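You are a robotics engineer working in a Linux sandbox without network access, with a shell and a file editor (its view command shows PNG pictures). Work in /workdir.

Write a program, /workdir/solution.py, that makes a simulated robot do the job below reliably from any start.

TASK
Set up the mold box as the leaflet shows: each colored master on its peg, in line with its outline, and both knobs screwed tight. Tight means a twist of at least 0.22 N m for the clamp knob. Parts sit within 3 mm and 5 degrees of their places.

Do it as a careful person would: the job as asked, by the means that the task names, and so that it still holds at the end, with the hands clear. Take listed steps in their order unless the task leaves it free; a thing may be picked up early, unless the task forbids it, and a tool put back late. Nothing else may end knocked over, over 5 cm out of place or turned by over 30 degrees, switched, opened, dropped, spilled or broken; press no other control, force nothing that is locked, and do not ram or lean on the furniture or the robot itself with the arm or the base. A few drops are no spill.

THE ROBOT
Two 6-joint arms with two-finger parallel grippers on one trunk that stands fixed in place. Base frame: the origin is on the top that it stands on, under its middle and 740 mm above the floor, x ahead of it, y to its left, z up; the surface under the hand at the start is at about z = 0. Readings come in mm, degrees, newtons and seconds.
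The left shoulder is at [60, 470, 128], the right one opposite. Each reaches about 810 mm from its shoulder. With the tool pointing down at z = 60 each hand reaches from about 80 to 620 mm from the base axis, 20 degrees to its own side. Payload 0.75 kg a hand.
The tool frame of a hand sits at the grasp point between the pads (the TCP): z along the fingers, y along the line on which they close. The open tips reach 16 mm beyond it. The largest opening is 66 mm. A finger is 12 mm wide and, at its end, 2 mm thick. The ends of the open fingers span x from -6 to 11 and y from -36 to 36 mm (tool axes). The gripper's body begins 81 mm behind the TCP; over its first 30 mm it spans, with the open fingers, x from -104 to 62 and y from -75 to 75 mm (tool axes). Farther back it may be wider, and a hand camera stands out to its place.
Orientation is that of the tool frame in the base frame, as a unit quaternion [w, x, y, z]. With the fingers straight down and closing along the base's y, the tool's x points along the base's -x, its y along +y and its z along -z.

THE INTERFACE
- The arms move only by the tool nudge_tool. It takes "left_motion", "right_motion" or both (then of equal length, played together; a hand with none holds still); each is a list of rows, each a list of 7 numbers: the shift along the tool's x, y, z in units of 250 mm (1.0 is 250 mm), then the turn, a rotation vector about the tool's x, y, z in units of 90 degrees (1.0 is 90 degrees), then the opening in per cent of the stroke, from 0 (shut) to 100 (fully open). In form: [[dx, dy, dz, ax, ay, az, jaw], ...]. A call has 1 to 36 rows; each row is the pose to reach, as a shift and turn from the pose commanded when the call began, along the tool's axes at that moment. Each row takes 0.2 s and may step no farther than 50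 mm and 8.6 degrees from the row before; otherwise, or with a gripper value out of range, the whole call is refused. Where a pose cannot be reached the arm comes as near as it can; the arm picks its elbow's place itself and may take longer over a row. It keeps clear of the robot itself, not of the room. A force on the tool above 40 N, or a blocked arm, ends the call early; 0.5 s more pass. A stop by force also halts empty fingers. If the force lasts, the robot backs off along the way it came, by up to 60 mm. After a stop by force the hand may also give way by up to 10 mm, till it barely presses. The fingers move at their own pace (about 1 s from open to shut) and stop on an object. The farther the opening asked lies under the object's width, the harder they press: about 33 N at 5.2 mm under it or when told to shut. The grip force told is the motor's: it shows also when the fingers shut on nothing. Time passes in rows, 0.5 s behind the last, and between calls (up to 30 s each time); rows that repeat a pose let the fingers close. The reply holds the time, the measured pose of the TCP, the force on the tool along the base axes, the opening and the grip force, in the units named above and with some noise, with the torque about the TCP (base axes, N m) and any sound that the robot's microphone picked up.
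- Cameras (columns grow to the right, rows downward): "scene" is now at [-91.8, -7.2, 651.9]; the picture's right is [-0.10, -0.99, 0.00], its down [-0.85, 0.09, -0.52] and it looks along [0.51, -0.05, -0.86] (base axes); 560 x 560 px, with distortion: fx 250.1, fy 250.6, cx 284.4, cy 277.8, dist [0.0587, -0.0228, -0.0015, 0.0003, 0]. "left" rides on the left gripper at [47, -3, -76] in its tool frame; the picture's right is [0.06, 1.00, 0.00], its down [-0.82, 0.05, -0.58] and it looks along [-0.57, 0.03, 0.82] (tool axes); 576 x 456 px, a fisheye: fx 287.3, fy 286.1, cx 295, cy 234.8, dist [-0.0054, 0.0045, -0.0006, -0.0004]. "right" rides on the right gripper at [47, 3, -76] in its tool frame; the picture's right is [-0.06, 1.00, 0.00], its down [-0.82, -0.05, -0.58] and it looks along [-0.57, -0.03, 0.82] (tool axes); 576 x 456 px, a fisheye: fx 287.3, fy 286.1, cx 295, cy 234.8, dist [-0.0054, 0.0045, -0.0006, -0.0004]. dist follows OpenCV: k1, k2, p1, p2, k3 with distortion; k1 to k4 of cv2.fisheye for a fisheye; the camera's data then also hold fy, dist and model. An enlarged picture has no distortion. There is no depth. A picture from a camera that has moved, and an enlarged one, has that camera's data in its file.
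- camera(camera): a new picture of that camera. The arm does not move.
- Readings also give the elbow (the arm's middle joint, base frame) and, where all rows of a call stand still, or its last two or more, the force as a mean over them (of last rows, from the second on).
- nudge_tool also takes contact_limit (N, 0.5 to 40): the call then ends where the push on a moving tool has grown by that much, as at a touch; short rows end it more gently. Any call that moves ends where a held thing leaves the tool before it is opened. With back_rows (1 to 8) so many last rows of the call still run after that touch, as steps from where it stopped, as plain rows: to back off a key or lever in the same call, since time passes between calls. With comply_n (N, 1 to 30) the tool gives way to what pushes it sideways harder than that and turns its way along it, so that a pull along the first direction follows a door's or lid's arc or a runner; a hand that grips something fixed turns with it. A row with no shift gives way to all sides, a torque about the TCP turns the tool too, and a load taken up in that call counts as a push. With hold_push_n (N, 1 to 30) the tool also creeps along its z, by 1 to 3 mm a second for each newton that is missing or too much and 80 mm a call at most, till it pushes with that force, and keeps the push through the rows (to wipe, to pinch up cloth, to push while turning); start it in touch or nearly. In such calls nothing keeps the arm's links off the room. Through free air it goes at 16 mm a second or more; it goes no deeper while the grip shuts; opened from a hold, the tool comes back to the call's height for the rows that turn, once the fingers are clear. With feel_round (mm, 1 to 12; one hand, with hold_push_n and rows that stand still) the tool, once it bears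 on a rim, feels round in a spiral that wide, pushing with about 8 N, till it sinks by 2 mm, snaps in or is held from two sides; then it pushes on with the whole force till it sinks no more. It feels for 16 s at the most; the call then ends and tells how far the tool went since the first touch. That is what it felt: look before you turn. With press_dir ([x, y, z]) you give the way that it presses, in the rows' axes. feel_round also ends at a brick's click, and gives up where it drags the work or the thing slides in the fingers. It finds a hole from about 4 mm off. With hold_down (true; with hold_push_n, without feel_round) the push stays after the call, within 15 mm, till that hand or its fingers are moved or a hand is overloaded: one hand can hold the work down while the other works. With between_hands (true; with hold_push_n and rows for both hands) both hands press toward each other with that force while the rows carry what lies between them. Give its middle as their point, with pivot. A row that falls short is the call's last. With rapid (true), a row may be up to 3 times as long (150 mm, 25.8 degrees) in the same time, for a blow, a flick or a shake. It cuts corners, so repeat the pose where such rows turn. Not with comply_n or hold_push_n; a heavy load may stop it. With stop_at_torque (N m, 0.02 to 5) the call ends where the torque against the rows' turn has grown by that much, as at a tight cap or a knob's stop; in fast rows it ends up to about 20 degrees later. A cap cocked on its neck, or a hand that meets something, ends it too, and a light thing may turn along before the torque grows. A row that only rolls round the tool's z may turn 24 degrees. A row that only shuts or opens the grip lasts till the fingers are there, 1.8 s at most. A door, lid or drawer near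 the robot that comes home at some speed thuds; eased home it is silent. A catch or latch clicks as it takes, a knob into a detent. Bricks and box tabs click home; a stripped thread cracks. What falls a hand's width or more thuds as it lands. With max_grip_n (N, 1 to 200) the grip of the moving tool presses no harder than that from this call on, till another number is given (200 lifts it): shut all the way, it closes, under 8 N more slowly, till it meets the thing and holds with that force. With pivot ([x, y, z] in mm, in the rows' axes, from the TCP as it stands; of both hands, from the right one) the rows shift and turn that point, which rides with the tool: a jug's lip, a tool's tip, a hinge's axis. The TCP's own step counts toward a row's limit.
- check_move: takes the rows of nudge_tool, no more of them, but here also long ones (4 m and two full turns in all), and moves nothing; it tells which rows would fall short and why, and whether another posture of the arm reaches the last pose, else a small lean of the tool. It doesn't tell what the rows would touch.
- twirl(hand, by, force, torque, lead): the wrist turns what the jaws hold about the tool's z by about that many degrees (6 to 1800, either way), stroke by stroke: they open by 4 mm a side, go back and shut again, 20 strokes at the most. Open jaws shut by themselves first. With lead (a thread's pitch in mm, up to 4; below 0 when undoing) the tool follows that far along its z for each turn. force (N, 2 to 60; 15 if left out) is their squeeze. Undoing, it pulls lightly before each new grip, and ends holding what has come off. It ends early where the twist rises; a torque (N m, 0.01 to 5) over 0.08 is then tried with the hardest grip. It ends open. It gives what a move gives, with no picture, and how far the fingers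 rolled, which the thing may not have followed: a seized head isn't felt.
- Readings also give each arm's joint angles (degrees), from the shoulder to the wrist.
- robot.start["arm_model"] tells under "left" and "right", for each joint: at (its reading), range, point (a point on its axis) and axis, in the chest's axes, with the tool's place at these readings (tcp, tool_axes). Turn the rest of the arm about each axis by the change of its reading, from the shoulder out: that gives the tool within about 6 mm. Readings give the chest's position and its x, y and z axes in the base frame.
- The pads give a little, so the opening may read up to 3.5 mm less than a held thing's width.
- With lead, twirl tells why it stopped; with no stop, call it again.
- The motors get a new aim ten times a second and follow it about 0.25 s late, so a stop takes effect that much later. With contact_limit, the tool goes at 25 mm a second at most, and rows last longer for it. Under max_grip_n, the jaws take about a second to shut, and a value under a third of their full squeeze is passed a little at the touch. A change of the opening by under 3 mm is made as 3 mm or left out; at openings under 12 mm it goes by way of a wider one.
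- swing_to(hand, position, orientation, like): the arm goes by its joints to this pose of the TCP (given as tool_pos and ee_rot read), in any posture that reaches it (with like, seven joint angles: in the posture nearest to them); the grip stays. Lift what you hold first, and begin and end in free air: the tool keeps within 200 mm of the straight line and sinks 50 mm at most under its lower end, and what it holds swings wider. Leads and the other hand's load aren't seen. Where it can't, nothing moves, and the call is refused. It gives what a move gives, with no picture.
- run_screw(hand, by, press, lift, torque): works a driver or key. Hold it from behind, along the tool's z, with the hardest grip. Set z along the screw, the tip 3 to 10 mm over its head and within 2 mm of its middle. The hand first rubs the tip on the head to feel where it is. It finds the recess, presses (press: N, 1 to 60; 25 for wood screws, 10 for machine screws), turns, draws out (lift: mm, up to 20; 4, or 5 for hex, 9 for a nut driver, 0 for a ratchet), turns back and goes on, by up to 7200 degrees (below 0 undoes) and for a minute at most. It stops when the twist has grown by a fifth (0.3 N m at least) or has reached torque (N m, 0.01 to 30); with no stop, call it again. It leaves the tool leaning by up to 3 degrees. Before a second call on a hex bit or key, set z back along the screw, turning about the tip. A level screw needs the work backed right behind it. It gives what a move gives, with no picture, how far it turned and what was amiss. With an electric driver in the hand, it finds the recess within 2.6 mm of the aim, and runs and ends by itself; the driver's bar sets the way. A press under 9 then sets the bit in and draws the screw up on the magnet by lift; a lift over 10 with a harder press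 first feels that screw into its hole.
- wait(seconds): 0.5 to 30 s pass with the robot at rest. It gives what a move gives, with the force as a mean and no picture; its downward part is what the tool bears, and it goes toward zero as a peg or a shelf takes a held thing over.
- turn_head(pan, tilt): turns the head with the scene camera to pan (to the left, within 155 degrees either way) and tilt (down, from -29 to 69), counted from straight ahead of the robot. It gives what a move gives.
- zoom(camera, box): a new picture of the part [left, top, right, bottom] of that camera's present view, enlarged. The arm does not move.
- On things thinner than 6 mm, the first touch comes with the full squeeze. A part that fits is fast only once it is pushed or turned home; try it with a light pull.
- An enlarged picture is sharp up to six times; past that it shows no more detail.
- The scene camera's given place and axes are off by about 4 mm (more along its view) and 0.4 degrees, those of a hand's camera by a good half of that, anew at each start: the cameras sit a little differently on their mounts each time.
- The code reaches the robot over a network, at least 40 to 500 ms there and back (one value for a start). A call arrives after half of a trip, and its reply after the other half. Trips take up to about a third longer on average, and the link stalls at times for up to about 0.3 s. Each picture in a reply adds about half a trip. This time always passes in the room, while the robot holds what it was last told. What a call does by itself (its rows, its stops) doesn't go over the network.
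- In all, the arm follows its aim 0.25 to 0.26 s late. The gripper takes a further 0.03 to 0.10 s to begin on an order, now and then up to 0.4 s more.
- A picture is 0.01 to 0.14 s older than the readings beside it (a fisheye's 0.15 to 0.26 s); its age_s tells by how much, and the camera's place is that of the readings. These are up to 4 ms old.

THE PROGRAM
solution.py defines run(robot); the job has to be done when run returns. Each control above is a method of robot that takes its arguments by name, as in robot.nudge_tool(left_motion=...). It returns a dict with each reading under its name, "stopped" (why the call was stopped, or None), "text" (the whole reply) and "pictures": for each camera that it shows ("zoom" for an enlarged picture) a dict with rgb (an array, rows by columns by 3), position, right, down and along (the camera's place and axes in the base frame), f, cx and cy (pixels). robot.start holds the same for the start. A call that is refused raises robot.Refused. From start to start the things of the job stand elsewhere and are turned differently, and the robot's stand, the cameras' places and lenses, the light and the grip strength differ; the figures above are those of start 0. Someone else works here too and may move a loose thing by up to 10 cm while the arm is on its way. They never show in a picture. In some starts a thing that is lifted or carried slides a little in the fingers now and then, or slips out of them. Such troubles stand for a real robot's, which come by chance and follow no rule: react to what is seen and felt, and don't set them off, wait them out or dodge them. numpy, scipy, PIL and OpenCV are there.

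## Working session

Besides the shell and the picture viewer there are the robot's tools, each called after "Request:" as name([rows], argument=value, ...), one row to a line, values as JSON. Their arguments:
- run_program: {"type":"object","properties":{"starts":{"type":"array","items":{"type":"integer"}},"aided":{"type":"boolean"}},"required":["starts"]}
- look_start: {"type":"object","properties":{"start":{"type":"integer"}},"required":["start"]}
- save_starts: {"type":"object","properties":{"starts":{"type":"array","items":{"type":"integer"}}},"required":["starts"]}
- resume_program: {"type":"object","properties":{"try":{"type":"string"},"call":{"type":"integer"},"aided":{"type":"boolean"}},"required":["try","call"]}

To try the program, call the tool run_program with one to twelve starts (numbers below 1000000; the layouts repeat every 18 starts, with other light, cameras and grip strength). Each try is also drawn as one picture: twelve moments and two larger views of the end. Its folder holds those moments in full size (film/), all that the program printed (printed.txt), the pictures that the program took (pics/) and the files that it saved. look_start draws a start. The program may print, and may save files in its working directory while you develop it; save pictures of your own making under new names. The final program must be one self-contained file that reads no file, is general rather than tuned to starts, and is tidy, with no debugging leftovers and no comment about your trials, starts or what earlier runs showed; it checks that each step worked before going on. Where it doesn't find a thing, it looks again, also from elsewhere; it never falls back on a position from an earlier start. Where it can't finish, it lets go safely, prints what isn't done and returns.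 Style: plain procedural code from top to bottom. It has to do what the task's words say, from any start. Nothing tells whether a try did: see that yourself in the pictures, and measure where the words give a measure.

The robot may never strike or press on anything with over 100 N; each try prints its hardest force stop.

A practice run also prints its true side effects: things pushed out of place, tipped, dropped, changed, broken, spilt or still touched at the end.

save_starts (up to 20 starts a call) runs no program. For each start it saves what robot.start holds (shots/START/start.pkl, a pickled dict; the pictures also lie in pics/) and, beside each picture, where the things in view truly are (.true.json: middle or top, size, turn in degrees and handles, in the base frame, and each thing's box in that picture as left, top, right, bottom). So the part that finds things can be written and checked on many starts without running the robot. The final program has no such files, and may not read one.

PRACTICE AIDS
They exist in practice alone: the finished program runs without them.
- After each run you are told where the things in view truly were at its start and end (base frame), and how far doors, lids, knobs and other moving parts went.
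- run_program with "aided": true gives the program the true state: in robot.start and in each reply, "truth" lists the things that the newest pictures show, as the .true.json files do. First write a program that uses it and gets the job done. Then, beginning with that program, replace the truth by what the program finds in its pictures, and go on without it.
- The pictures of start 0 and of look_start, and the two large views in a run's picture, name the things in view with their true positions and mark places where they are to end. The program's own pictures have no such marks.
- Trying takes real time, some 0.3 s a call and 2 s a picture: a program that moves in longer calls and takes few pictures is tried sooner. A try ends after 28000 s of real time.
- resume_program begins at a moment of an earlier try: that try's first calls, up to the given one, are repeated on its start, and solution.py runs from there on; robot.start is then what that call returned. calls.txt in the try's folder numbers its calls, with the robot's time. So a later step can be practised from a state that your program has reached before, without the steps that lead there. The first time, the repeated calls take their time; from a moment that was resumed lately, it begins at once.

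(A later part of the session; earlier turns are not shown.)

Request:
run_program(starts=[51,52,53,54,55,56,57,58,65])

```text
start 51: the program ran to its end; ended at 1682 s after 636 calls; force stops 0; side effects: none; picture: runs/034_start51/film.png
truly, at the start (base frame, mm): heart master middle [436.0, -98.0, 9.0], turned 157.0 degrees; star master middle [419.0, -171.0, 9.0], turned 131.0 degrees; drop master middle [352.0, -385.0, 9.0], turned 46.0 degrees; hexagon master middle [85.0, -17.0, 9.0], turned -131.0 degrees; long wall middle [331.0, 359.0, 29.0], turned -96.0 degrees; short wall middle [290.0, 363.0, 29.0], turned -96.0 degrees; long wall middle [415.0, 351.0, 29.0], turned -96.0 degrees; short wall middle [373.0, 355.0, 29.0], turned -96.0 degrees; clamp frame middle [306.0, -213.0, 18.0], turned -89.0 degrees; clamp knob middle [162.0, 82.0, 10.0], turned -2.0 degrees; clamp knob middle [553.0, 398.0, 10.0], turned -119.0 degrees; frame rest middle [306.0, -213.0, 7.0], turned -89.0 degrees; leaflet middle [609.0, 101.0, 133.0], turned -82.0 degrees; wall rack middle [352.0, 357.0, 9.0], turned -96.0 degrees
truly, at the end (base frame, mm): heart master middle [307.0, 84.0, 27.0], turned -91.0 degrees; star master middle [306.0, 15.0, 27.0], turned 127.0 degrees; drop master middle [260.0, 84.0, 27.0], turned -90.0 degrees; hexagon master middle [260.0, 16.0, 27.0], turned 150.0 degrees; long wall middle [231.0, 50.0, 35.0], turned -90.0 degrees; short wall middle [285.0, 124.0, 35.0], turned 0.0 degrees; long wall middle [340.0, 50.0, 34.0], turned -90.0 degrees; short wall middle [285.0, -25.0, 35.0], turned 0.0 degrees; clamp frame middle [285.0, 51.0, 61.0], turned -90.0 degrees; clamp knob middle [285.0, -52.0, 74.0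], turned 22.0 degrees; clamp knob middle [285.0, 152.0, 74.0], turned -40.0 degrees; wall rack middle [348.0, 357.0, 9.0], turned -97.0 degrees; frame rest middle [306.0, -213.0, 7.0], turned -89.0 degrees
The mold box is set up and both knobs are tight.

start 52: the program ran to its end; ended at 1770 s after 628 calls; force stops 0; side effects: none; picture: runs/034_start52/film.png
truly, at the start (base frame, mm): heart master middle [330.0, -433.0, 9.0], turned 96.0 degrees; star master middle [362.0, -314.0, 9.0], turned 35.0 degrees; drop master middle [398.0, -78.0, 9.0], turned 106.0 degrees; hexagon master middle [428.0, -155.0, 9.0], turned 63.0 degrees; long wall middle [212.0, 252.0, 29.0], turned -91.0 degrees; short wall middle [170.0, 253.0, 29.0], turned -91.0 degrees; long wall middle [296.0, 250.0, 29.0], turned -91.0 degrees; short wall middle [254.0, 251.0, 29.0], turned -91.0 degrees; clamp frame middle [213.0, -272.0, 18.0], turned -84.0 degrees; clamp knob middle [372.0, 64.0, 10.0], turned -124.0 degrees; clamp knob middle [111.0, 156.0, 10.0], turned -90.0 degrees; frame rest middle [213.0, -271.0, 7.0], turned -84.0 degrees; wall rack middle [233.0, 251.0, 9.0], turned -91.0 degrees; leaflet middle [578.0, -42.0, 133.0], turned -87.0 degrees
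truly, at the end (base frame, mm): heart master middle [258.0, -16.0, 27.0], turned -89.0 degrees; star master middle [255.0, -83.0, 27.0], turned 55.0 degrees; drop master middle [211.0, -16.0, 27.0], turned -90.0 degrees; hexagon master middle [210.0, -84.0, 27.0], turned 30.0 degrees; long wall middle [181.0, -50.0, 34.0], turned -90.0 degrees; short wall middle [235.0, 24.0, 34.0], turned 0.0 degrees; long wall middle [290.0, -50.0, 34.0], turned -90.0 degrees; short wall middle [235.0, -124.0, 34.0], turned -180.0 degrees; clamp frame middle [235.0, -50.0, 61.0], turned -90.0 degrees; clamp knob middle [235.0, -152.0, 74.0], turned 34.0 degrees; clamp knob middle [235.0, 52.0, 74.0], turned -32.0 degrees; frame rest middle [213.0, -271.0, 7.0], turned -84.0 degrees; wall rack middle [232.0, 252.0, 9.0], turned -92.0 degrees
The mold box is set up and both knobs are tight.

start 53: the program ran to its end; ended at 1488 s after 561 calls; force stops 0; side effects: none; picture: runs/034_start53/film.png
truly, at the start (base frame, mm): heart master middle [382.0, -262.0, 9.0], turned 100.0 degrees; star master middle [108.0, -230.0, 9.0], turned 40.0 degrees; drop master middle [408.0, -381.0, 9.0], turned -34.0 degrees; hexagon master middle [228.0, -454.0, 9.0], turned -54.0 degrees; long wall middle [214.0, 265.0, 29.0], turned -70.0 degrees; short wall middle [175.0, 251.0, 29.0], turned -70.0 degrees; long wall middle [293.0, 294.0, 29.0], turned -70.0 degrees; short wall middle [254.0, 280.0, 29.0], turned -70.0 degrees; clamp frame middle [252.0, -271.0, 18.0], turned -97.0 degrees; clamp knob middle [110.0, 28.0, 10.0], turned 128.0 degrees; clamp knob middle [388.0, 316.0, 10.0], turned 129.0 degrees; wall rack middle [234.0, 273.0, 9.0], turned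 -70.0 degrees; frame rest middle [252.0, -271.0, 7.0], turned -97.0 degrees; leaflet middle [556.0, 44.0, 133.0], turned -104.0 degrees
truly, at the end (base frame, mm): heart master middle [257.0, 34.0, 27.0], turned -90.0 degrees; star master middle [258.0, -32.0, 27.0], turned -18.0 degrees; drop master middle [210.0, 34.0, 27.0], turned -90.0 degrees; hexagon master middle [210.0, -34.0, 27.0], turned 30.0 degrees; long wall middle [180.0, 0.0, 34.0], turned -90.0 degrees; short wall middle [235.0, 74.0, 34.0], turned 0.0 degrees; long wall middle [290.0, 0.0, 34.0], turned -90.0 degrees; short wall middle [235.0, -75.0, 34.0], turned 0.0 degrees; clamp frame middle [235.0, 1.0, 61.0], turned -90.0 degrees; clamp knob middle [235.0, -102.0, 74.0], turned -115.0 degrees; clamp knob middle [235.0, 102.0, 74.0], turned -147.0 degrees; frame rest middle [252.0, -271.0, 7.0], turned -97.0 degrees; wall rack middle [228.0, 271.0, 9.0], turned -71.0 degrees
The mold box is set up and both knobs are tight.

start 54: the program ran to its end; ended at 1572 s after 585 calls; force stops 0; side effects: none; picture: runs/034_start54/film.png
truly, at the start (base frame, mm): heart master middle [7.0, -194.0, 9.0], turned 49.0 degrees; star master middle [546.0, -288.0, 9.0], turned -133.0 degrees; drop master middle [51.0, -95.0, 9.0], turned 44.0 degrees; hexagon master middle [526.0, -353.0, 9.0], turned -165.0 degrees; long wall middle [240.0, 267.0, 29.0], turned -89.0 degrees; short wall middle [198.0, 266.0, 29.0], turned -89.0 degrees; long wall middle [324.0, 268.0, 29.0], turned -89.0 degrees; short wall middle [282.0, 267.0, 29.0], turned -89.0 degrees; clamp frame middle [239.0, -306.0, 18.0], turned -95.0 degrees; clamp knob middle [84.0, 304.0, 10.0],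 turned 170.0 degrees; clamp knob middle [410.0, 237.0, 10.0], turned -169.0 degrees; wall rack middle [261.0, 267.0, 9.0], turned -89.0 degrees; leaflet middle [573.0, 82.0, 133.0], turned -97.0 degrees; frame rest middle [239.0, -306.0, 7.0], turned -95.0 degrees
truly, at the end (base frame, mm): heart master middle [258.0, 34.0, 27.0], turned -90.0 degrees; star master middle [259.0, -34.0, 27.0], turned -90.0 degrees; drop master middle [211.0, 34.0, 27.0], turned -90.0 degrees; hexagon master middle [210.0, -34.0, 27.0], turned -150.0 degrees; long wall middle [181.0, 0.0, 34.0], turned -90.0 degrees; short wall middle [235.0, 74.0, 34.0], turned 0.0 degrees; long wall middle [289.0, 0.0, 34.0], turned -90.0 degrees; short wall middle [235.0, -75.0, 34.0], turned 0.0 degrees; clamp frame middle [234.0, 0.0, 61.0], turned -90.0 degrees; clamp knob middle [235.0, 102.0, 74.0], turned -83.0 degrees; clamp knob middle [235.0, -102.0, 74.0], turned 74.0 degrees; frame rest middle [239.0, -306.0, 7.0], turned -95.0 degrees; wall rack middle [258.0, 270.0, 9.0], turned -90.0 degrees; leaflet middle [573.0, 82.0, 133.0], turned -97.0 degrees
The mold box is set up and both knobs are tight.

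start 55: the program ran to its end; ended at 1762 s after 632 calls; force stops 0; side effects: none; picture: runs/034_start55/film.png
truly, at the start (base frame, mm): heart master middle [435.0, -225.0, 9.0], turned -168.0 degrees; star master middle [412.0, 60.0, 9.0], turned 134.0 degrees; drop master middle [453.0, -392.0, 9.0], turned -67.0 degrees; hexagon master middle [388.0, -161.0, 9.0], turned -48.0 degrees; long wall middle [181.0, 248.0, 29.0], turned -79.0 degrees; short wall middle [139.0, 240.0, 29.0], turned -79.0 degrees; long wall middle [263.0, 265.0, 29.0], turned -79.0 degrees; short wall middle [222.0, 257.0, 29.0], turned -79.0 degrees; clamp frame middle [194.0, -262.0, 18.0], turned -120.0 degrees; clamp knob middle [439.0, -53.0, 10.0], turned 154.0 degrees; clamp knob middle [407.0, 194.0, 10.0], turned 122.0 degrees; frame rest middle [193.0, -262.0, 7.0], turned -120.0 degrees; wall rack middle [201.0, 253.0, 9.0], turned -79.0 degrees; leaflet middle [603.0, -82.0, 133.0], turned -87.0 degrees
truly, at the end (base frame, mm): heart master middle [308.0, -16.0, 27.0], turned -90.0 degrees; star master middle [306.0, -83.0, 27.0], turned 54.0 degrees; drop master middle [261.0, -16.0, 27.0], turned -90.0 degrees; hexagon master middle [260.0, -84.0, 27.0], turned 30.0 degrees; long wall middle [231.0, -50.0, 35.0], turned -90.0 degrees; short wall middle [285.0, 24.0, 35.0], turned 0.0 degrees; long wall middle [339.0, -50.0, 34.0], turned -90.0 degrees; short wall middle [285.0, -124.0, 35.0], turned -180.0 degrees; clamp frame middle [285.0, -49.0, 61.0], turned -90.0 degrees; clamp knob middle [285.0, -152.0, 74.0], turned -37.0 degrees; clamp knob middle [285.0, 52.0, 74.0], turned -126.0 degrees; frame rest middle [193.0, -262.0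, 7.0], turned -120.0 degrees; wall rack middle [197.0, 253.0, 9.0], turned -79.0 degrees
The mold box is set up and both knobs are tight.

start 56: the program ran to its end; ended at 1710 s after 616 calls; force stops 0; side effects: none; picture: runs/034_start56/film.png
truly, at the start (base frame, mm): heart master middle [333.0, -146.0, 9.0], turned 168.0 degrees; star master middle [470.0, -51.0, 9.0], turned 15.0 degrees; drop master middle [412.0, -242.0, 9.0], turned -107.0 degrees; hexagon master middle [482.0, -402.0, 9.0], turned -153.0 degrees; long wall middle [322.0, 314.0, 29.0], turned -109.0 degrees; short wall middle [282.0, 328.0, 29.0], turned -109.0 degrees; long wall middle [401.0, 287.0, 29.0], turned -109.0 degrees; short wall middle [361.0, 301.0, 29.0], turned -109.0 degrees; clamp frame middle [171.0, -251.0, 18.0], turned -59.0 degrees; clamp knob middle [476.0, 266.0, 10.0], turned 42.0 degrees; clamp knob middle [149.0, 159.0, 10.0], turned -159.0 degrees; wall rack middle [342.0, 307.0, 9.0], turned -109.0 degrees; frame rest middle [171.0, -251.0, 7.0], turned -59.0 degrees; leaflet middle [633.0, 106.0, 133.0], turned -88.0 degrees
truly, at the end (base frame, mm): heart master middle [307.0, 84.0, 27.0], turned -89.0 degrees; star master middle [305.0, 17.0, 27.0], turned 54.0 degrees; drop master middle [260.0, 84.0, 27.0], turned -91.0 degrees; hexagon master middle [260.0, 16.0, 27.0], turned -150.0 degrees; long wall middle [230.0, 50.0, 35.0], turned -90.0 degrees; short wall middle [284.0, 124.0, 34.0], turned 0.0 degrees; long wall middle [339.0, 50.0, 34.0], turned -90.0 degrees; short wall middle [285.0, -25.0, 34.0], turned 0.0 degrees; clamp frame middle [285.0, 51.0, 61.0], turned -90.0 degrees; clamp knob middle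 [285.0, 152.0, 74.0], turned 179.0 degrees; clamp knob middle [285.0, -52.0, 74.0], turned 6.0 degrees; wall rack middle [338.0, 309.0, 9.0], turned -109.0 degrees; frame rest middle [171.0, -251.0, 7.0], turned -59.0 degrees
The mold box is set up and both knobs are tight.

start 57: the program ran to its end; ended at 1821 s after 626 calls; force stops 0; side effects: none; picture: runs/034_start57/film.png
truly, at the start (base frame, mm): heart master middle [488.0, -388.0, 9.0], turned 92.0 degrees; star master middle [43.0, -212.0, 9.0], turned 35.0 degrees; drop master middle [159.0, -20.0, 9.0], turned -134.0 degrees; hexagon master middle [153.0, -155.0, 9.0], turned -119.0 degrees; long wall middle [145.0, 236.0, 29.0], turned -104.0 degrees; short wall middle [104.0, 246.0, 29.0], turned -104.0 degrees; long wall middle [227.0, 215.0, 29.0], turned -104.0 degrees; short wall middle [186.0, 226.0, 29.0], turned -104.0 degrees; clamp frame middle [333.0, -321.0, 18.0], turned -80.0 degrees; clamp knob middle [479.0, 308.0, 10.0], turned -64.0 degrees; clamp knob middle [446.0, 0.0, 10.0], turned 17.0 degrees; frame rest middle [333.0, -321.0, 7.0], turned -80.0 degrees; wall rack middle [165.0, 231.0, 9.0], turned -104.0 degrees; leaflet middle [627.0, -87.0, 133.0], turned -84.0 degrees
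truly, at the end (base frame, mm): heart master middle [308.0, -16.0, 27.0], turned -90.0 degrees; star master middle [307.0, -82.0, 27.0], turned -17.0 degrees; drop master middle [261.0, -16.0, 27.0], turned -88.0 degrees; hexagon master middle [260.0, -84.0, 27.0], turned -90.0 degrees; long wall middle [231.0, -50.0, 34.0], turned -90.0 degrees; short wall middle [285.0, 24.0, 34.0], turned 0.0 degrees; long wall middle [339.0, -50.0, 34.0], turned -90.0 degrees; short wall middle [285.0, -124.0, 34.0], turned -180.0 degrees; clamp frame middle [285.0, -49.0, 61.0], turned -90.0 degrees; clamp knob middle [285.0, 52.0, 74.0], turned -22.0 degrees; clamp knob middle [285.0, -152.0, 74.0], turned 39.0 degrees; frame rest middle [333.0, -321.0, 7.0], turned -80.0 degrees; wall rack middle [162.0, 233.0, 9.0], turned -104.0 degrees
The mold box is set up and both knobs are tight.

start 58: the program ran to its end; ended at 1915 s after 622 calls; force stops 0; side effects: none; picture: runs/034_start58/film.png
truly, at the start (base frame, mm): heart master middle [535.0, -351.0, 9.0], turned -23.0 degrees; star master middle [122.0, -43.0, 9.0], turned 47.0 degrees; drop master middle [457.0, -329.0, 9.0], turned -150.0 degrees; hexagon master middle [426.0, -91.0, 9.0], turned -160.0 degrees; long wall middle [342.0, 346.0, 29.0], turned -76.0 degrees; short wall middle [301.0, 336.0, 29.0], turned -76.0 degrees; long wall middle [423.0, 367.0, 29.0], turned -76.0 degrees; short wall middle [383.0, 357.0, 29.0], turned -76.0 degrees; clamp frame middle [201.0, -270.0, 18.0], turned -74.0 degrees; clamp knob middle [549.0, 355.0, 10.0], turned -93.0 degrees; clamp knob middle [437.0, 107.0, 10.0], turned -71.0 degrees; leaflet middle [593.0, 71.0, 133.0], turned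 -94.0 degrees; frame rest middle [201.0, -270.0, 7.0], turned -74.0 degrees; wall rack middle [362.0, 352.0, 9.0], turned -76.0 degrees
truly, at the end (base frame, mm): heart master middle [307.0, 84.0, 27.0], turned -90.0 degrees; star master middle [305.0, 17.0, 27.0], turned 54.0 degrees; drop master middle [261.0, 84.0, 27.0], turned -89.0 degrees; hexagon master middle [260.0, 16.0, 27.0], turned 150.0 degrees; long wall middle [231.0, 50.0, 34.0], turned -90.0 degrees; short wall middle [285.0, 124.0, 34.0], turned 0.0 degrees; long wall middle [339.0, 50.0, 34.0], turned -90.0 degrees; short wall middle [285.0, -24.0, 34.0], turned 0.0 degrees; clamp frame middle [284.0, 50.0, 61.0], turned -90.0 degrees; clamp knob middle [285.0, 152.0, 74.0], turned 135.0 degrees; clamp knob middle [285.0, -52.0, 74.0], turned 119.0 degrees; wall rack middle [357.0, 351.0, 9.0], turned -76.0 degrees; frame rest middle [201.0, -270.0, 7.0], turned -74.0 degrees
The mold box is set up and both knobs are tight.

start 65: the program ran to its end; ended at 1890 s after 645 calls; force stops 0; side effects: none; picture: runs/034_start65/film.png
truly, at the start (base frame, mm): heart master middle [424.0, -401.0, 9.0], turned -107.0 degrees; star master middle [379.0, -93.0, 9.0], turned 27.0 degrees; drop master middle [426.0, -222.0, 9.0], turned -25.0 degrees; hexagon master middle [80.0, -267.0, 9.0], turned 36.0 degrees; long wall middle [292.0, 203.0, 29.0], turned -101.0 degrees; short wall middle [251.0, 211.0, 29.0], turned -101.0 degrees; long wall middle [374.0, 186.0, 29.0], turned -101.0 degrees; short wall middle [333.0, 195.0, 29.0], turned -101.0 degrees; clamp frame middle [264.0, -389.0, 18.0], turned -91.0 degrees; clamp knob middle [388.0, -1.0, 10.0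], turned 17.0 degrees; clamp knob middle [163.0, 189.0, 10.0], turned -136.0 degrees; wall rack middle [312.0, 199.0, 9.0], turned -101.0 degrees; frame rest middle [264.0, -389.0, 7.0], turned -91.0 degrees; leaflet middle [563.0, -175.0, 133.0], turned -89.0 degrees
truly, at the end (base frame, mm): heart master middle [258.0, -66.0, 27.0], turned -90.0 degrees; star master middle [255.0, -133.0, 27.0], turned 56.0 degrees; drop master middle [211.0, -66.0, 27.0], turned -90.0 degrees; hexagon master middle [210.0, -134.0, 27.0], turned 30.0 degrees; long wall middle [181.0, -100.0, 34.0], turned -90.0 degrees; short wall middle [236.0, -26.0, 34.0], turned 0.0 degrees; long wall middle [290.0, -100.0, 34.0], turned -90.0 degrees; short wall middle [235.0, -175.0, 34.0], turned 0.0 degrees; clamp frame middle [235.0, -99.0, 61.0], turned -90.0 degrees; clamp knob middle [235.0, -202.0, 74.0], turned 33.0 degrees; clamp knob middle [235.0, 2.0, 74.0], turned -125.0 degrees; frame rest middle [264.0, -389.0, 7.0], turned -91.0 degrees; wall rack middle [306.0, 201.0, 9.0], turned -102.0 degrees; leaflet middle [563.0, -175.0, 133.0], turned -89.0 degrees
The mold box is set up and both knobs are tight.
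```

```bash
cd /workdir; cp -r src src_034; python summ.py 034; python stats.py 034; cat stats.py | head -40
```

```text
51 |he p2 |dr p5! p2 |st p3 |he p2 |lo2 p2 |lo1 p4 |sh2 p5 |sh1 p5 |fr p4 |kn1 p3 |kn2 p3 t.32 t.47 t.39 t.41
52 |he p2 |dr p3 |st p2 |he p4 |lo2 p3 |lo1 p3 |sh2 down |sh2 p8! p5 |sh1 p5 |fr p4 |kn2 down |kn2 p2 |kn1 p2 t.18 t.48 t.44 t.52
53 |he p3 |dr p2 |st p2 |he p2 |lo2 p2 |lo1 p4 |sh2 p5 |sh1 p5 |fr p5 |kn1 p2 |kn2 p2 t.18 t.42 t.37 t.38
54 |he p2 |dr p2 |st p2 |he p2 |lo2 p2 |lo1 p2 |sh2 p7 |sh1 p5 |fr p5 |kn2 down |kn2 p2 |kn1 p3 t.18 t.41 t.42 t.44
55 |he p2 |dr p2 |st p2 |he!pick@103 look |he p2 |lo2 p3 |lo1 p3 |sh2 down |sh2 p5 |sh1 p5 |fr p4 |kn2 p2! down look |kn2 p2 |kn1 p2 t.17 t.39 t.42 t.39
56 |he p2 |dr!pick@69 look |dr p2 |st p2 |he p3 |lo2 p3 |lo1 p2 |sh2 p5 |sh1 p5 |fr p6 |kn1 down |kn1 p3 |kn2 p3 t.15 t.40 t.45 t.47
57 |he p2 |dr p2 |st p2 |he p3 |lo2 p5 |lo1 p3 |sh2 down |sh2 p5 |sh1 p7 |fr p5 |kn2 down |kn2 p2 |kn1 p2 t.19 t.46 t.37 t.40
58 |he p2 |dr p2 |st p2 |he p5 |lo2 p2 |lo1 p2 |sh2 p5 |sh1 p5 |fr p5 |kn2 down |kn2 p2 |kn1!pick@389 look |kn1 down |kn1 p4 t.15 t.45 t.48 t.49
65 |he p2 |dr p2 |st p2 |he p5 |lo2 p3 |lo1 p6! p5 |sh2 down |sh2 p5 |sh1 p7 |fr p4 |kn2 p3 |kn1 down |kn1 p5 t.18 t.42 t.51 t.51
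('drop', 'check_seat') 9 share [0.72 0.91] n [47. 63.] 0 []
('drop', 'sight_load') 22 share [0.55 0.8 ] n [31. 42.] 0 []
('drop', 'sight_plate') 31 share [0.78 0.92] n [226. 313.] 0 []
('drop', 'thing') 10 share [0.92 0.94] n [46. 57.] 0 []
('frame', 'check_seat') 9 share [0.63 0.79] n [406. 527.] 0 []
('frame', 'sight_load') 15 share [0.56 0.74] n [326. 434.] 0 []
('frame', 'sight_plate') 24 share [0.46 0.65] n [ 57. 114.] 2 ['034/53@238 0.44 80', '034/54@251 0.46 43']
('frame', 'thing') 9 share [0.69 0.75] n [161. 170.] 0 []
('heart', 'check_seat') 9 share [0.78 0.92] n [54. 67.] 0 []
('heart', 'sight_load') 19 share [0.59 0.73] n [36. 46.] 0 []
('heart', 'sight_plate') 28 share [0.67 0.86] n [168. 205.] 0 []
('heart', 'thing') 12 share [0.  0.9] n [ 0. 57.] 3 ['034/55@99 0.05 3', '034/55@101 0.0 0', '034/55@103 0.0 0']
('hexagon', 'check_seat') 9 share [1. 1.] n [79. 80.] 0 []
('hexagon', 'sight_load') 16 share [0.74 0.89] n [45. 52.] 0 []
('hexagon', 'sight_plate') 25 share [0.86 0.92] n [217. 318.] 0 []
('hexagon', 'thing') 9 share [0.95 1.  ] n [68. 72.] 0 []
('knob', 'sight_load') 42 share [0.43 0.72] n [17. 30.] 4 ['034/53@265 0.43 20', '034/55@303 0.26 10', '034/56@306 0.42 17', '034/57@304 0.43 16']
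('knob', 'sight_plate') 79 share [0.59 0.8 ] n [165. 272.] 0 []
('knob', 'thing') 28 share [0.16 0.74] n [ 9. 56.] 2 ['034/58@387 0.0 0', '034/58@389 0.0 0']
('long wall', 'check_seat') 18 share [0.79 0.82] n [166. 196.] 0 []
('long wall', 'sight_load') 40 share [0.47 0.74] n [ 87. 134.] 2 ['034/51@184 0.13 24', '034/65@206 0.44 85']
('long wall', 'sight_plate') 58 share [0.79 0.9 ] n [ 93. 150.] 0 []
('long wall', 'thing') 18 share [0.89 0.97] n [ 99. 114.] 0 []
('short wall', 'check_seat') 18 share [0.58 0.79] n [111. 126.] 0 []
('short wall', 'sight_load') 37 share [0.5  0.71] n [39. 98.] 1 ['034/52@217 0.3 39']
('short wall', 'sight_plate') 51 share [0.66 0.84] n [176. 207.] 0 []
('short wall', 'thing') 22 share [0.87 0.99] n [79. 96.] 0 []
('star', 'check_seat') 9 share [0.78 0.95] n [64. 76.] 0 []
('star', 'sight_load') 19 share [0.67 0.85] n [43. 62.] 0 []
('star', 'sight_plate') 28 share [0.81 0.85] n [223. 248.] 0 []
('star', 'thing') 9 share [0.75 0.97] n [55. 69.] 0 []
import glob,re,sys,collections,numpy as np
S=collections.defaultdict(list)
for d in sorted(sum((glob.glob('runs/'+p+'*') for p in sys.argv[1:]),[])):
    try: T=open(d+'/trace.txt').read().split('\n')
    except: continue
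    kind=None; last=None; pend=[]
    for l in T:
        m=re.match(r'\[(\d+)\] +fit#\d+ (\w+) ([\d.]+) (\d+) \[(.*)\]',l)
        if ' pick (' in l:
            kind=l.split("'")[1].rstrip(' 12')
            for e in pend: S[(kind,'thing')].append(e)
            pend=[]
        if not m: continue
        n,c,sh,num=int(m[1]),m[2],float(m[3]),int(m[4]); e=(sh,num,d[5:].replace('_start','/'),n)
        if c=='sight_thing': pend.append(e)
        elif kind and (n,c)!=last and c in('sight_plate','sight_load','check_seat'): S[(kind,c)].append(e)
        last=(n,c)
for k,v in sorted(S.items()):
    sh=np.array([e[0] for e in v]); nu=np.array([e[1] for e in v])
    bad=[e for e in v if e[0]<0.45 or e[1]<(50 if k[1]=='sight_plate' else 21)]
    print(k,len(v),'share',np.percentile(sh,[5,50]).round(2),'n',np.percentile(nu,[5,50]).round(),len(bad),[f'{e[2]}@{e[3]} {e[0]} {e[1]}' for e in bad[:4]])
```

View /workdir/runs/034_start65/film.png

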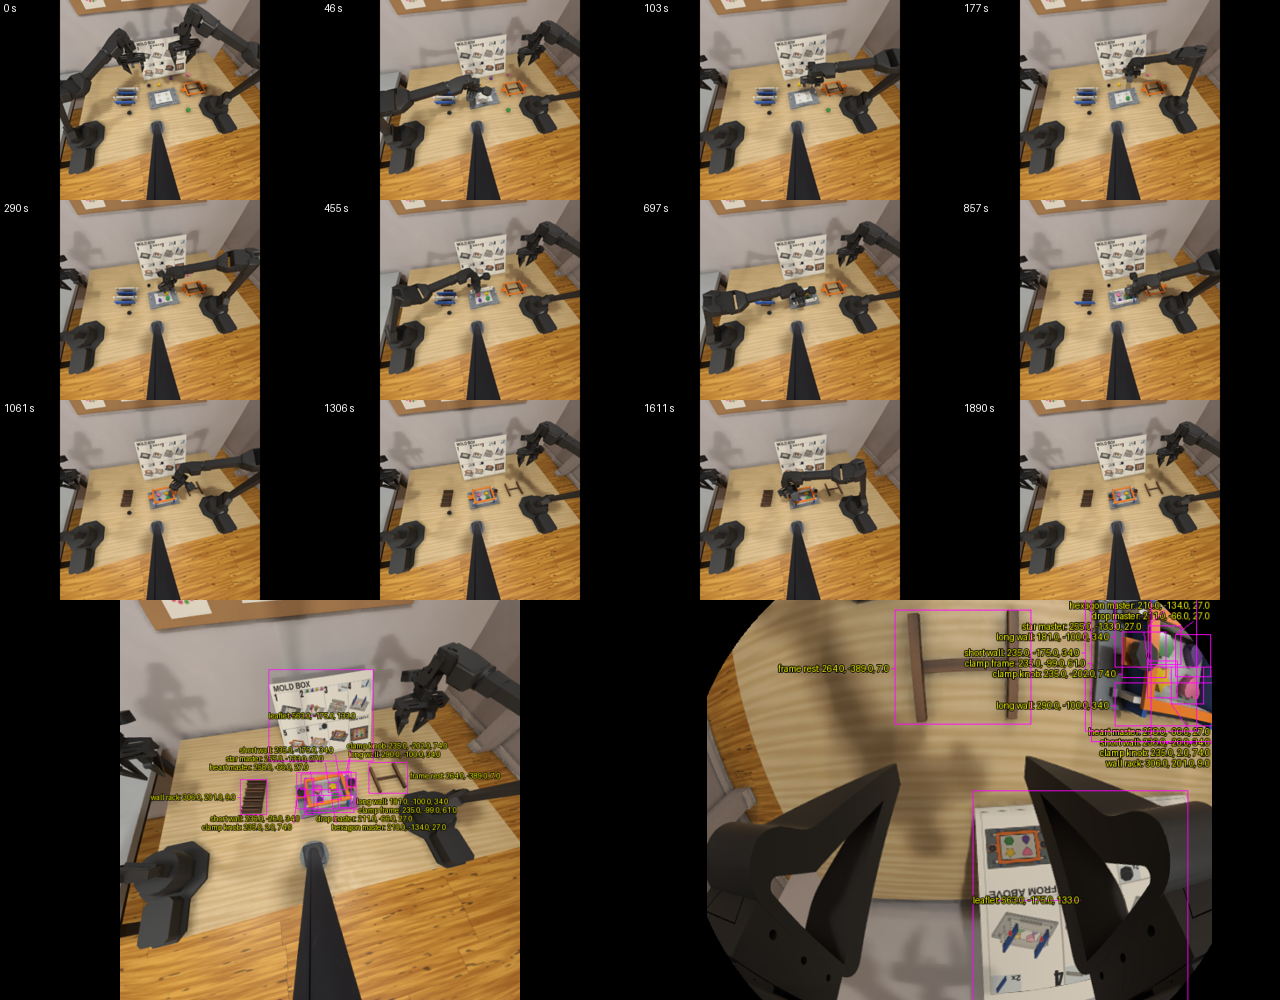

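```bash
cd /workdir && awk -F'[][]' '$2>=295 && $2<=345' runs/034_start55/trace.txt | cut -c1-200
```

```text
[295] settle (True, array([ 0.1,  0.1, -0.6,  0. , -0.1,  0.1]), array([-0.1, -0.3,  1.4, -1.3, -0.8, -0.6])) 
[297] settle (True, array([-0.3,  0.2, -1.4,  0.1,  0.1,  0.1]), array([-0.1,  0.1, -0.3, -0.8, -0.3, -0.4])) 
[298]   push 11 [ 1.8  2.9  5.6  1.  -0.7 -0.3] F [0.6 0.2 6.8] w 32.5
[299]   push 7 [ 3.5  4.4  3.9  1.3 -0.9 -0.4] F [ 2.5  1.4 13.1] w 32.3
[299] press_home (False, array([ 3.5,  4.4,  3.9,  1.3, -0.9, -0.4])) 
[301] travel (True, 'right', array([ 285. , -153.7,  111.6]), array([ 0.5, -2.1, -5.7])) 
[301] put ('', False) (1.7s)
[302] travel (True, 'right', array([139.2, -28. ,  51. ]), array([-1.7, -2.3, -7.2])) 
[303]   fit#150 sight_load 0.26 10 [-0.5  1.9  0.2 -0.2  0.1 -2.5]
[303]   fit#151 sight_load 0.20 7 [-0.7  2.3 -0.8  0.3  0.1 -1.6]
[303]   fit#152 sight_load 0.17 7 [-0.2  1.8 -1.1  1.2  0.3 -1.9]
[303]   fit#153 sight_load 0.37 13 [-0.3  3.3 -1.   0.8  0.   4.1]
[303]   fit#154 sight_load 0.20 9 [-0.8  1.9 -1.8  3.   0.6  0.5]
[303]   fit#155 sight_load 0.27 9 [-0.6  2.6  1.5 -0.6 -0.2  1.4]
[303]   fit#156 sight_load 0.26 10 [ 0.2  2.8  3.3 -0.4 -0.2  3.6]
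[303]   fit#157 sight_load 0.32 12 [ 0.4  2.2  3.1 -1.6 -0.5  2.8]
[303]   fit#158 sight_load 0.25 9 [-0.3  2.2  4.9 -1.2 -0.3  2.4]
[303]   fit#159 sight_load 0.27 13 [ 0.  -0.3  5.1  2.   0.4  0.6]
[303]   fit#160 sight_load 0.41 14 [-0.4  4.   3.5  0.9  0.1  2.6]
[303]   fit#161 sight_load 0.35 18 [ 0.3 -0.9  4.5 -0.4 -0.1  2.7]
[303]   fit#162 sight_load 0.35 17 [ 0.2 -0.9  2.8  0.5 -0.1  2.2]
[303]   fit#163 sight_load 0.38 17 [0.1 0.2 3.1 0.2 0.  2.3]
[303]   fit#164 sight_load 0.37 19 [ 0.7 -0.8  2.   4.5  1.   1.5]
[303]   fit#165 sight_load 0.29 10 [-0.   1.3 -0.  -1.3 -0.3  0.3]
[304] settle (True, array([ 1.3, -0.2,  1.1,  0. , -0. , -0.1]), array([ 0.7,  0.6, -0.1, -0.7, -0.8, -0. ])) 
[307] set_down ('', True) (1.6s)
[307] stand_on_table ('', None) (1.9s)
[307] unload ('', None) (1.9s)
[309] travel (True, 'right', array([140.4, -52.2, 168.3]), array([ 0.8, -2.5,  2.1])) 
[311] travel (True, 'right', array([140.3,  18.3, 163.4]), array([-2.8,  1.5, -4. ])) 
[312] find_tumbled (array([140.3, -28.6,   0. ,   0. ]), ('0.65', 48, array([ 140.8,  -26.4,   25.3, -125. ,    0.5,  178.6]))) (3.9s)
[313] travel (True, 'right', array([144.8, -49.4, 168.3]), array([ 1.2, -2.8,  1.8])) 
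[315] travel (True, 'right', array([132.5,  20. , 163.4]), array([-2.8,  0.9, -2.5])) 
[316] find_tumbled (array([ 140.6,  -26.2,    0. , -125. ]), ('0.63', 45, array([141.7, -26. ,  -1. , -94.9,   6.2,   2.9]))) (4.1s)
[316] find_fallen ('knob 2', True) (8.3s)
[316] look_again ('knob 2', True) (8.3s)
[317] travel (True, 'right', array([144.3, -24.7,  65. ]), array([ 2. , -2.9, -8.3])) 
[318]   fit#214 sight_thing 0.73 57 [-0.8 -0.5 -0.6  0.1 -0.2 -4.6]
[320] settle (True, array([-0.1, -0.4, -0.2, -0.1,  0.1,  0.1]), array([ 0.9,  1.4,  0. , -1.6,  0.5,  0.8])) 
[323] pick ('knob 2', True, ('right', 0.3, array([ 0., -3., 21.]), 'lean', 0, 18, array([ 286.7, -152.3,   71.6,  115.8])), 32.5) 
[325] travel (True, 'right', array([ 283.7, -153.6,  118.3]), array([ 0.2, -2.7, -4.4])) 
[326]   fit#215 sight_plate 0.63 206 [ 0.2 -0.3 -0.5 -0.1 -0.1  0.1]
[326]   fit#216 sight_load 0.73 24 [-1.1  0.1  0.2  0.2 -0.3  0.4]
[327] settle (True, array([ 0.3, -0.1,  0.2, -0.2,  0.1,  0.1]), array([ 1. ,  0.7,  1.2, -1.3, -1.2,  1.3])) 
[328]   fit#217 sight_plate 0.60 193 [ 0.2 -0.  -0.2  0.  -0.2  0. ]
[328]   fit#218 sight_load 0.94 31 [ 0.1  0.1 -0.   0.2 -0.3  0.3]
[329] settle (True, array([ 0.4, -0.1, -0.5,  0.1, -0. ,  0. ]), array([ 1.3,  0.7,  0.6, -1.4, -0.2,  1.7])) 
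[331] settle (True, array([ 0.3, -1. ,  0.3, -0.1, -0.1,  0. ]), array([ 1.3,  2.1, -0.2,  0.2, -2.8,  1.6])) 
[332]   push 12 [-1.7  0.2 -1.   0.1  0.2  0.1] F [-1.1 -0.5  1.2] w 32.5
[333]   push 6 [-1.5  0.2 -1.1  0.1  0.1  0.3] F [-3.9 -4.6  4. ] w 32.5
[333] press_home (True, array([-1.5,  0.2, -1.1,  0.1,  0.1,  0.3])) 
[338] settle (True, array([ 0.4,  1.3, -1. ,  0.3,  0. ,  0.1]), array([ 0.6,  1.5, -1. , -0.4, -0.6,  1. ])) 
```

```bash
cd /workdir && awk -F'[][]' '$2>=180 && $2<=215' runs/034_start51/trace.txt | cut -c1-200; echo; awk -F'[][]' '$2>=212 && $2<=245' runs/034_start52/trace.txt | cut -c1-200
```

```text
[181] pick ('long wall 1', True, ('left', 1.0, array([-21.,   0.,  42.]), 'lean', 0, 18, array([236.4,  52.7,  12. , -90.1])), 7.0) 
[182] travel (True, 'left', array([236.4,  70.8,  82. ]), array([-1.2,  2. , -5.7])) 
[183]   fit#109 sight_plate 0.97 153 [ 0.2  0.2  0.2 -0.   0.1 -0. ]
[184]   fit#110 sight_load 0.13 24 [-0.2 -2.3 -0.4  0.   0.3 -0.1]
[184]   fit#111 sight_load 0.46 92 [-4.7  1.5  0.   0.6 -1.3  0.2]
[184]   fit#112 sight_load 0.28 47 [-4.6  0.4 -9.2  0.5  0.5  0.4]
[184]   fit#113 sight_load 0.54 102 [ 1.  -2.4 -8.4 -4.6 -1.  -0. ]
[184]   fit#114 sight_load 0.13 31 [-12.3   1.   -5.9   2.9  -1.1   1.2]
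[184]   fit#115 sight_load 0.13 32 [-14.3  -1.3  -6.    0.4  -1.8   0.7]
[184]   fit#116 sight_load 0.53 89 [ 0.6  0.8 -5.   0.2 -0.7 -0. ]
[184]   fit#117 sight_load 0.31 57 [-6.4  0.4 -1.   0.3  0.1  0.3]
[184]   fit#118 sight_load 0.56 104 [ 0.9 -2.3 -3.5 -4.5 -1.   0. ]
[184]   fit#119 sight_load 0.21 50 [-12.   -0.7  -3.1   0.9  -1.3   1. ]
[184]   fit#120 sight_load 0.17 41 [-14.4  -1.2  -4.    2.   -1.5   0.6]
[184]   fit#121 sight_load 0.36 67 [-5.3 -0.5 -4.4  2.  -0.8  1. ]
[184]   fit#122 sight_load 0.27 53 [-9.9 -1.5 -3.1  1.2 -0.6  1. ]
[184]   fit#123 sight_load 0.41 95 [-4.2 -1.4 -3.5 -3.8 -1.6  0.4]
[184]   fit#124 sight_load 0.13 30 [-11.5  -3.2  -3.2   2.9  -1.    1. ]
[184]   fit#125 sight_load 0.21 33 [-0.1  8.2 -1.8 -0.7  0.1 -0.2]
[188] settle (True, array([-0.1, -0.5, -0.2, -0.3, -0. , -0.1]), array([-0.1,  2.9, -1.5, -1. ,  1.4,  0.8])) 
[189]   fit#126 sight_plate 0.96 154 [ 0.3  0.   0.4 -0.   0.1  0. ]
[190]   fit#127 sight_load 0.73 105 [-0.1  0.   0.1  0.1  0.2  0. ]
[193] settle (True, array([ 0.3, -0.1, -0.9,  0. ,  0. ,  0. ]), array([-0.2,  2.1, -1.2, -1.4, -0.4,  0.8])) 
[195] settle (True, array([ 0.1, -1. ,  0.3, -0.3,  0. , -0. ]), array([ 0.1,  2.3, -0.8, -2.3,  1.6,  0.8])) 
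[196]   push 12 [ 1.6 -0.   3.6 -0.5 -0.1  0.2] F [0.9 1.4 1.6] w 7.0
[197]   push 8 [ 1.8 -0.1  3.4 -0.7 -0.2  0.2] F [-0.7  3.7 12.6] w 7.0
[199]   push 40 [ 0.5 -1.1 -0.2  0.1  0.   0.1] F [ 2.4 -4.2 -0.1] w 7.0
[200]   push 8 [ 0.9 -1.6 -0.1 -0.7 -0.2  0.1] F [ 0.9 -1.4  7.5] w 7.0
[200] press_home (True, array([ 0.9, -1.6, -0.1, -0.7, -0.2,  0.1])) 
[202] put ('', True) (5.0s)
[203]   fit#128 sight_plate 0.94 179 [0.  0.1 0.2 0.1 0.1 0. ]
[204]   fit#129 check_seat 0.80 181 [ 0.  -0.6  0.9  0.  -0.1 -0.1]
[204] check_seat ('long wall 1', True, array([ 0. , -0.6,  0.9,  0. , -0.1, -0.1])) 
[204] STATE longwall1
[205] travel (True, 'left', array([382.1, 380.2, 117.7]), array([ 1.3,  0.7, -0.6])) 
[206]   fit#130 sight_thing 1.00 133 [ 0.2 -0.5  2.4 -0.3 -0.2 -0. ]
[207] settle (True, array([-0.3, -0.1, -0.1,  0.1,  0.3, -0.2]), array([-0.1,  1.5,  0.1, -2. , -0.1,  0.8])) 
[210] pick ('short wall 2', True, ('left', 2.1, array([-22.,   0.,  36.]), 'lean', 14, 18, array([290.7, -21.9,  12. ,  -0.1])), 7.0) 
[212] travel (True, 'left', array([269.6, -21.8, 111.1]), array([-2.6,  1.1, -7.6])) 
[213]   fit#131 sight_plate 0.71 201 [-0.6  0.9 -0.6 -0.1  0.1  0. ]
[214]   fit#132 sight_load 0.77 108 [ 0.3  0.4 -0.1  0.1 -0.2 -0. ]

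[214] pick ('short wall 2', True, ('right', 1.7, array([-22.,   0.,  36.]), 'lean', 14, 18, array([ 231.9, -124.3,   12. ,    0.1])), 6.8) 
[215] travel (True, 'right', array([ 209.8, -124.3,  110.6]), array([ 2. , -1.4, -6.1])) 
[216]   fit#115 sight_plate 0.80 194 [-0.2  0.2 -1.2  0.1  0.3  0.2]
[217]   fit#116 sight_load 0.30 39 [ 0.2  2.6  0.2  0.4 -1.2 -0.3]
[217]   fit#117 sight_load 0.42 57 [-3.8  5.5 -1.2  1.  -0.9 -0. ]
[217]   fit#118 sight_load 0.61 92 [  1.    2.3 -17.3   0.9   2.9   0.2]
[217]   fit#119 sight_load 0.52 71 [  4.9   2.9 -13.2   1.6  -5.7  -0.2]
[217]   fit#120 sight_load 0.36 44 [ -4.3   3.4 -11.7   1.1   6.3   0.1]
[217]   fit#121 sight_load 0.28 37 [ 2.1  4.7 -5.5  0.7 -5.2 -0.7]
[217]   fit#122 sight_load 0.59 74 [  2.3   2.5 -11.9   1.7  -1.8   0.1]
[217]   fit#123 sight_load 0.70 85 [  0.4   2.4 -14.    1.7   2.5   0.4]
[217]   fit#124 sight_load 0.69 81 [  6.3   2.  -12.5   1.8  -6.6   0. ]
[217]   fit#125 sight_load 0.45 51 [ -1.4   2.  -11.8   1.2   1.2   0.9]
[217]   fit#126 sight_load 0.28 36 [ 3.3  3.5 -6.6  0.7 -4.8 -0.6]
[217]   fit#127 sight_load 0.42 53 [  2.4   3.8 -15.    1.3  -2.1   0.2]
[217]   fit#128 sight_load 0.42 54 [ -0.6   3.5 -15.1   1.2   2.3  -0.2]
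[217]   fit#129 sight_load 0.41 57 [  0.3   4.6 -10.1   1.2  -3.6  -0.6]
[217]   fit#130 sight_load 0.46 52 [  0.8   2.2 -20.2   1.2   0.5   0.9]
[217]   fit#131 sight_load 0.33 43 [ 3.2  4.5 -9.2  0.6 -5.7 -1. ]
[220] settle (True, array([ 0.3, -0.2,  0.1, -0.2, -0.1,  0.1]), array([-0.1,  2. , -1.9,  1.7,  0.7, -1.3])) 
[221]   fit#132 sight_plate 0.83 232 [-0.   0.3 -0.9  0.1  0.1  0.2]
[222]   fit#133 sight_load 0.77 93 [ 0.6 -0.3 -1.2  0.7 -0.5  0.1]
[224] settle (True, array([-0.2, -0.3, -0.2, -0. , -0. ,  0.3]), array([ 0.2,  2.4, -2.2,  2.2,  2.2, -0.6])) 
[226] settle (True, array([-1.3, -1.3, -0.8, -0.4,  0.3, -0.1]), array([ 0.6,  1.8, -2.4,  1.2, -0. , -0.5])) 
[227]   push 11 [-0.4 -0.7 34.5 -0.3  0.1 -0.2] F [-0.4  0.3 -1.4] w 6.8
[228]   push 12 [ 0.4  0.1 20.9 -0.2  0.1  0.1] F [ 1.4  4.  -1.5] w 6.8
[229]   push 12 [ 0.2  0.1  8.1 -0.1  0.1  0.2] F [1.5 4.9 0. ] w 6.8
[230]   push 12 [ 0.8  1.7  3.9  0.6 -0.4 -0.1] F [-2.7 -6.6  8. ] w 6.8
[231]   push 6 [ 0.9  1.7  3.7  0.6 -0.4 -0.1] F [-1.8 -5.2 15.8] w 6.8
[233]   push 40 [ 0.8  1.4  3.5  0.5 -0.4 -0.2] F [ 0.  -1.9  1.6] w 6.8
[235]   push 37 [ 0.3  0.7  3.3  0.5 -0.3  0.2] F [-1.6 -1.8  1.6] w 6.8
[237]   push 37 [-0.1  1.2  2.8  0.5 -0.2  0.2] F [-1.6 -4.   2.1] w 6.8
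[237] press_home (np.False_, array([-0.1,  1.2,  2.8,  0.5, -0.2,  0.2])) 
[239] travel (True, 'right', array([ 208.2, -124.5,  120.1]), array([ 0.4, -0.3, -4.9])) 
[240]   fit#134 sight_plate 0.79 240 [-0.4  0.  -0.9 -0.1 -0.1  0.2]
[241]   fit#135 sight_load 0.78 106 [ 0.  -0.3 -0.6  0.1 -0.2 -0.2]
[243] settle (True, array([ 0.6,  0. ,  0.1,  0. , -0.1,  0.1]), array([ 0.9,  1.4, -2.1,  2.4,  1.9,  0.1])) 
[245] settle (True, array([ 0.1, -1.5,  0.1, -0.2,  0. , -0.3]), array([ 0.9,  2. , -3.2,  0.8,  1.6, -1.2])) 
```

```bash
cd /workdir && awk -F'[][]' '$2>=276 && $2<=298' runs/034_start55/trace.txt | cut -c1-200; cat replay.py | head -70
```

```text
[277]   push 39 [-0.3  1.5 15.1  0.1  0.1 -0.1] F [ 3.1  4.5 -0.3] w 13.2
[278]   push 12 [-0.9  0.1  1.1 -0.   0.1  0. ] F [-0.2 -0.1 -3.6] w 13.2
[279]   push 10 [-0.   1.7  0.3  0.5 -0.3 -0. ] F [-4.2 -6.   1.7] w 13.0
[279] press_home (True, array([-0. ,  1.7,  0.3,  0.5, -0.3, -0. ])) 
[281] put ('', True) (2.4s)
[282]   fit#143 sight_plate 0.59 102 [-0.1  0.5  0.1  0.2 -0.2 -0.2]
[283]   fit#144 check_seat 0.79 575 [ 0.4  0.9  0.9 -0.1  0.1 -0.1]
[283] check_seat ('frame', True, array([ 0.4,  0.9,  0.9, -0.1,  0.1, -0.1])) 
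[283] STATE frame
[284] travel (True, 'right', array([439.8, -50.4,  65.7]), array([ -0.8,  -2.8, -10.5])) 
[285]   fit#145 sight_thing 0.72 55 [-0.7  0.5 -0.2 -0.  -0.1  0.9]
[286] settle (True, array([ 0. ,  0.8, -1.9,  0.1,  0.1, -0.1]), array([-0.2, -0.1,  2.5, -1.9, -1.3, -0.5])) 
[289] pick ('knob 2', True, ('right', 1.5, array([-1.,  3., 21.]), 'lean', 0, 18, array([ 286.7, -152.3,   71.6,  -38.5])), 32.5) 
[290] travel (True, 'right', array([ 284. , -154.3,  119.4]), array([-3.4, -1.6,  1.1])) 
[291]   fit#146 sight_plate 0.63 208 [ 0.2 -0.3 -0.7 -0.1 -0.3  0.1]
[291]   fit#147 sight_load 0.79 27 [-0.8 -0.5 -0.1  0.1 -0.3 -0. ]
[293] settle (True, array([ 0.1, -0.2, -0.6, -0.1, -0. , -0. ]), array([ 0. , -0.3,  2. , -1.5, -1.8, -0.7])) 
[294]   fit#148 sight_plate 0.62 201 [ 0.3 -0.2 -0.6 -0.  -0.3  0. ]
[294]   fit#149 sight_load 0.79 27 [-0.   0.  -0.1  0.1 -0.2  0.3]
[295] settle (True, array([ 0.1,  0.1, -0.6,  0. , -0.1,  0.1]), array([-0.1, -0.3,  1.4, -1.3, -0.8, -0.6])) 
[297] settle (True, array([-0.3,  0.2, -1.4,  0.1,  0.1,  0.1]), array([-0.1,  0.1, -0.3, -0.8, -0.3, -0.4])) 
[298]   push 11 [ 1.8  2.9  5.6  1.  -0.7 -0.3] F [0.6 0.2 6.8] w 32.5
"""python replay.py RUN [main.py]: runs the run's own solution (or the current source with that main) on the logged replies."""
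import sys, pickle, glob, json, numpy as np, cv2
run_dir='/workdir/runs/'+sys.argv[1]
if len(sys.argv)>2 and sys.argv[2].endswith('.py'): code=''.join(open(f).read() for f in sorted(glob.glob('/workdir/src/[a-z]_*.py')))+open(sys.argv[2]).read()
else: code=open(run_dir+'/solution.py').read()
exec(code); REPLAY=True
class Done(BaseException): pass
class Replay:
    replay=True
    class Refused(Exception): pass
    def __init__(s,upto=10**9): s.start,s.log=pickle.load(open(run_dir+'/log.pkl','rb')); s.k=0; s.upto=upto; s.files=sorted((f for f in glob.glob(run_dir+'/pics/*.png') if not f.split('/')[-1].startswith('000_')),key=lambda f:int(f.split('/')[-1].split('_')[0])); s.f=0 if 'arm_model' in s.start and glob.glob(run_dir+'/pics/000_*') else len(s.start['pictures'])
    def __getattr__(s,name):
        def call(**k):
            if s.k>=min(len(s.log),s.upto): raise Done()
            n,a,r=s.log[s.k]
            if n!=name: print('diverged at',s.k,n,name); raise Done()
            s.k+=1
            if isinstance(r,str): raise s.Refused(r)
            for p in r['pictures'].values(): p['rgb']=cv2.imread(s.files[s.f])[...,::-1].copy(); s.f+=1
            return r
        return call
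save_state=lambda tag:None
def replay(upto=10**9):
    try: run(Replay(upto))
    except Done: pass
def overlay(view,body,T,others=(),scale=1):
    view=dict(view,image=view['rgb'].astype(np.float32))
    im=cv2.resize(view['rgb'],None,fx=scale,fy=scale,interpolation=cv2.INTER_CUBIC)
    pts=edge_points(view,body,T,list(others))
    if len(pts['edge']):
        place,like=find_edges(view,pts,3); ok=((like>.2)&(abs(place)<1.3)).any(1)
        for p,o in zip(pts['pixel'],ok): cv2.circle(im,tuple(np.round(((p+.5)*scale-.5)*16).astype(int)),18,(0,255,0) if o else (255,0,0),-1,cv2.LINE_AA,4)
    return im
def tile(ims,cols,out='/workdir/pics/a.png'):
    H=max(i.shape[0] for i in ims); W=max(i.shape[1] for i in ims); M=np.zeros(((len(ims)+cols-1)//cols*H,cols*W,3),'u1')
    for k,i in enumerate(ims): M[k//cols*H:k//cols*H+i.shape[0],k%cols*W:k%cols*W+i.shape[1]]=i
    cv2.imwrite(out,M[...,::-1])
def show(ids,cols=3,crop=None,scale=1):
    ims=[]
    for k in ids:
        n,caller,views,body,T,others,share,guess=FITS[k]
        for v in views:
            im=overlay(v,body,T,others,scale)
            if crop:
                c=np.clip(project(v,moved(T,corners(body).mean(0)))*scale,crop,np.array(im.shape[1::-1])-crop).astype(int); im=im[c[1]-crop:c[1]+crop,c[0]-crop:c[0]+crop].copy()
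            cv2.putText(im,'%d %s %.2f'%(k,caller,share),(3,14),0,.5,(255,0,255),1); ims.append(im)
    tile(ims,cols)
if __name__=='__main__':
    rest=[a for a in sys.argv[2:] if not a.endswith('.py')]
    exec(rest[0] if rest else 'replay(); print("\\n".join(TRACE))')
```

```bash
cd /workdir && python replay.py 034_start55 "replay(329); show([146,148,149,217,218,215],3,None,1)" && python - <<'E'
import cv2
im=cv2.imread('/workdir/pics/a.png'); print(im.shape)
E
```

```text
(912, 1728, 3)
```

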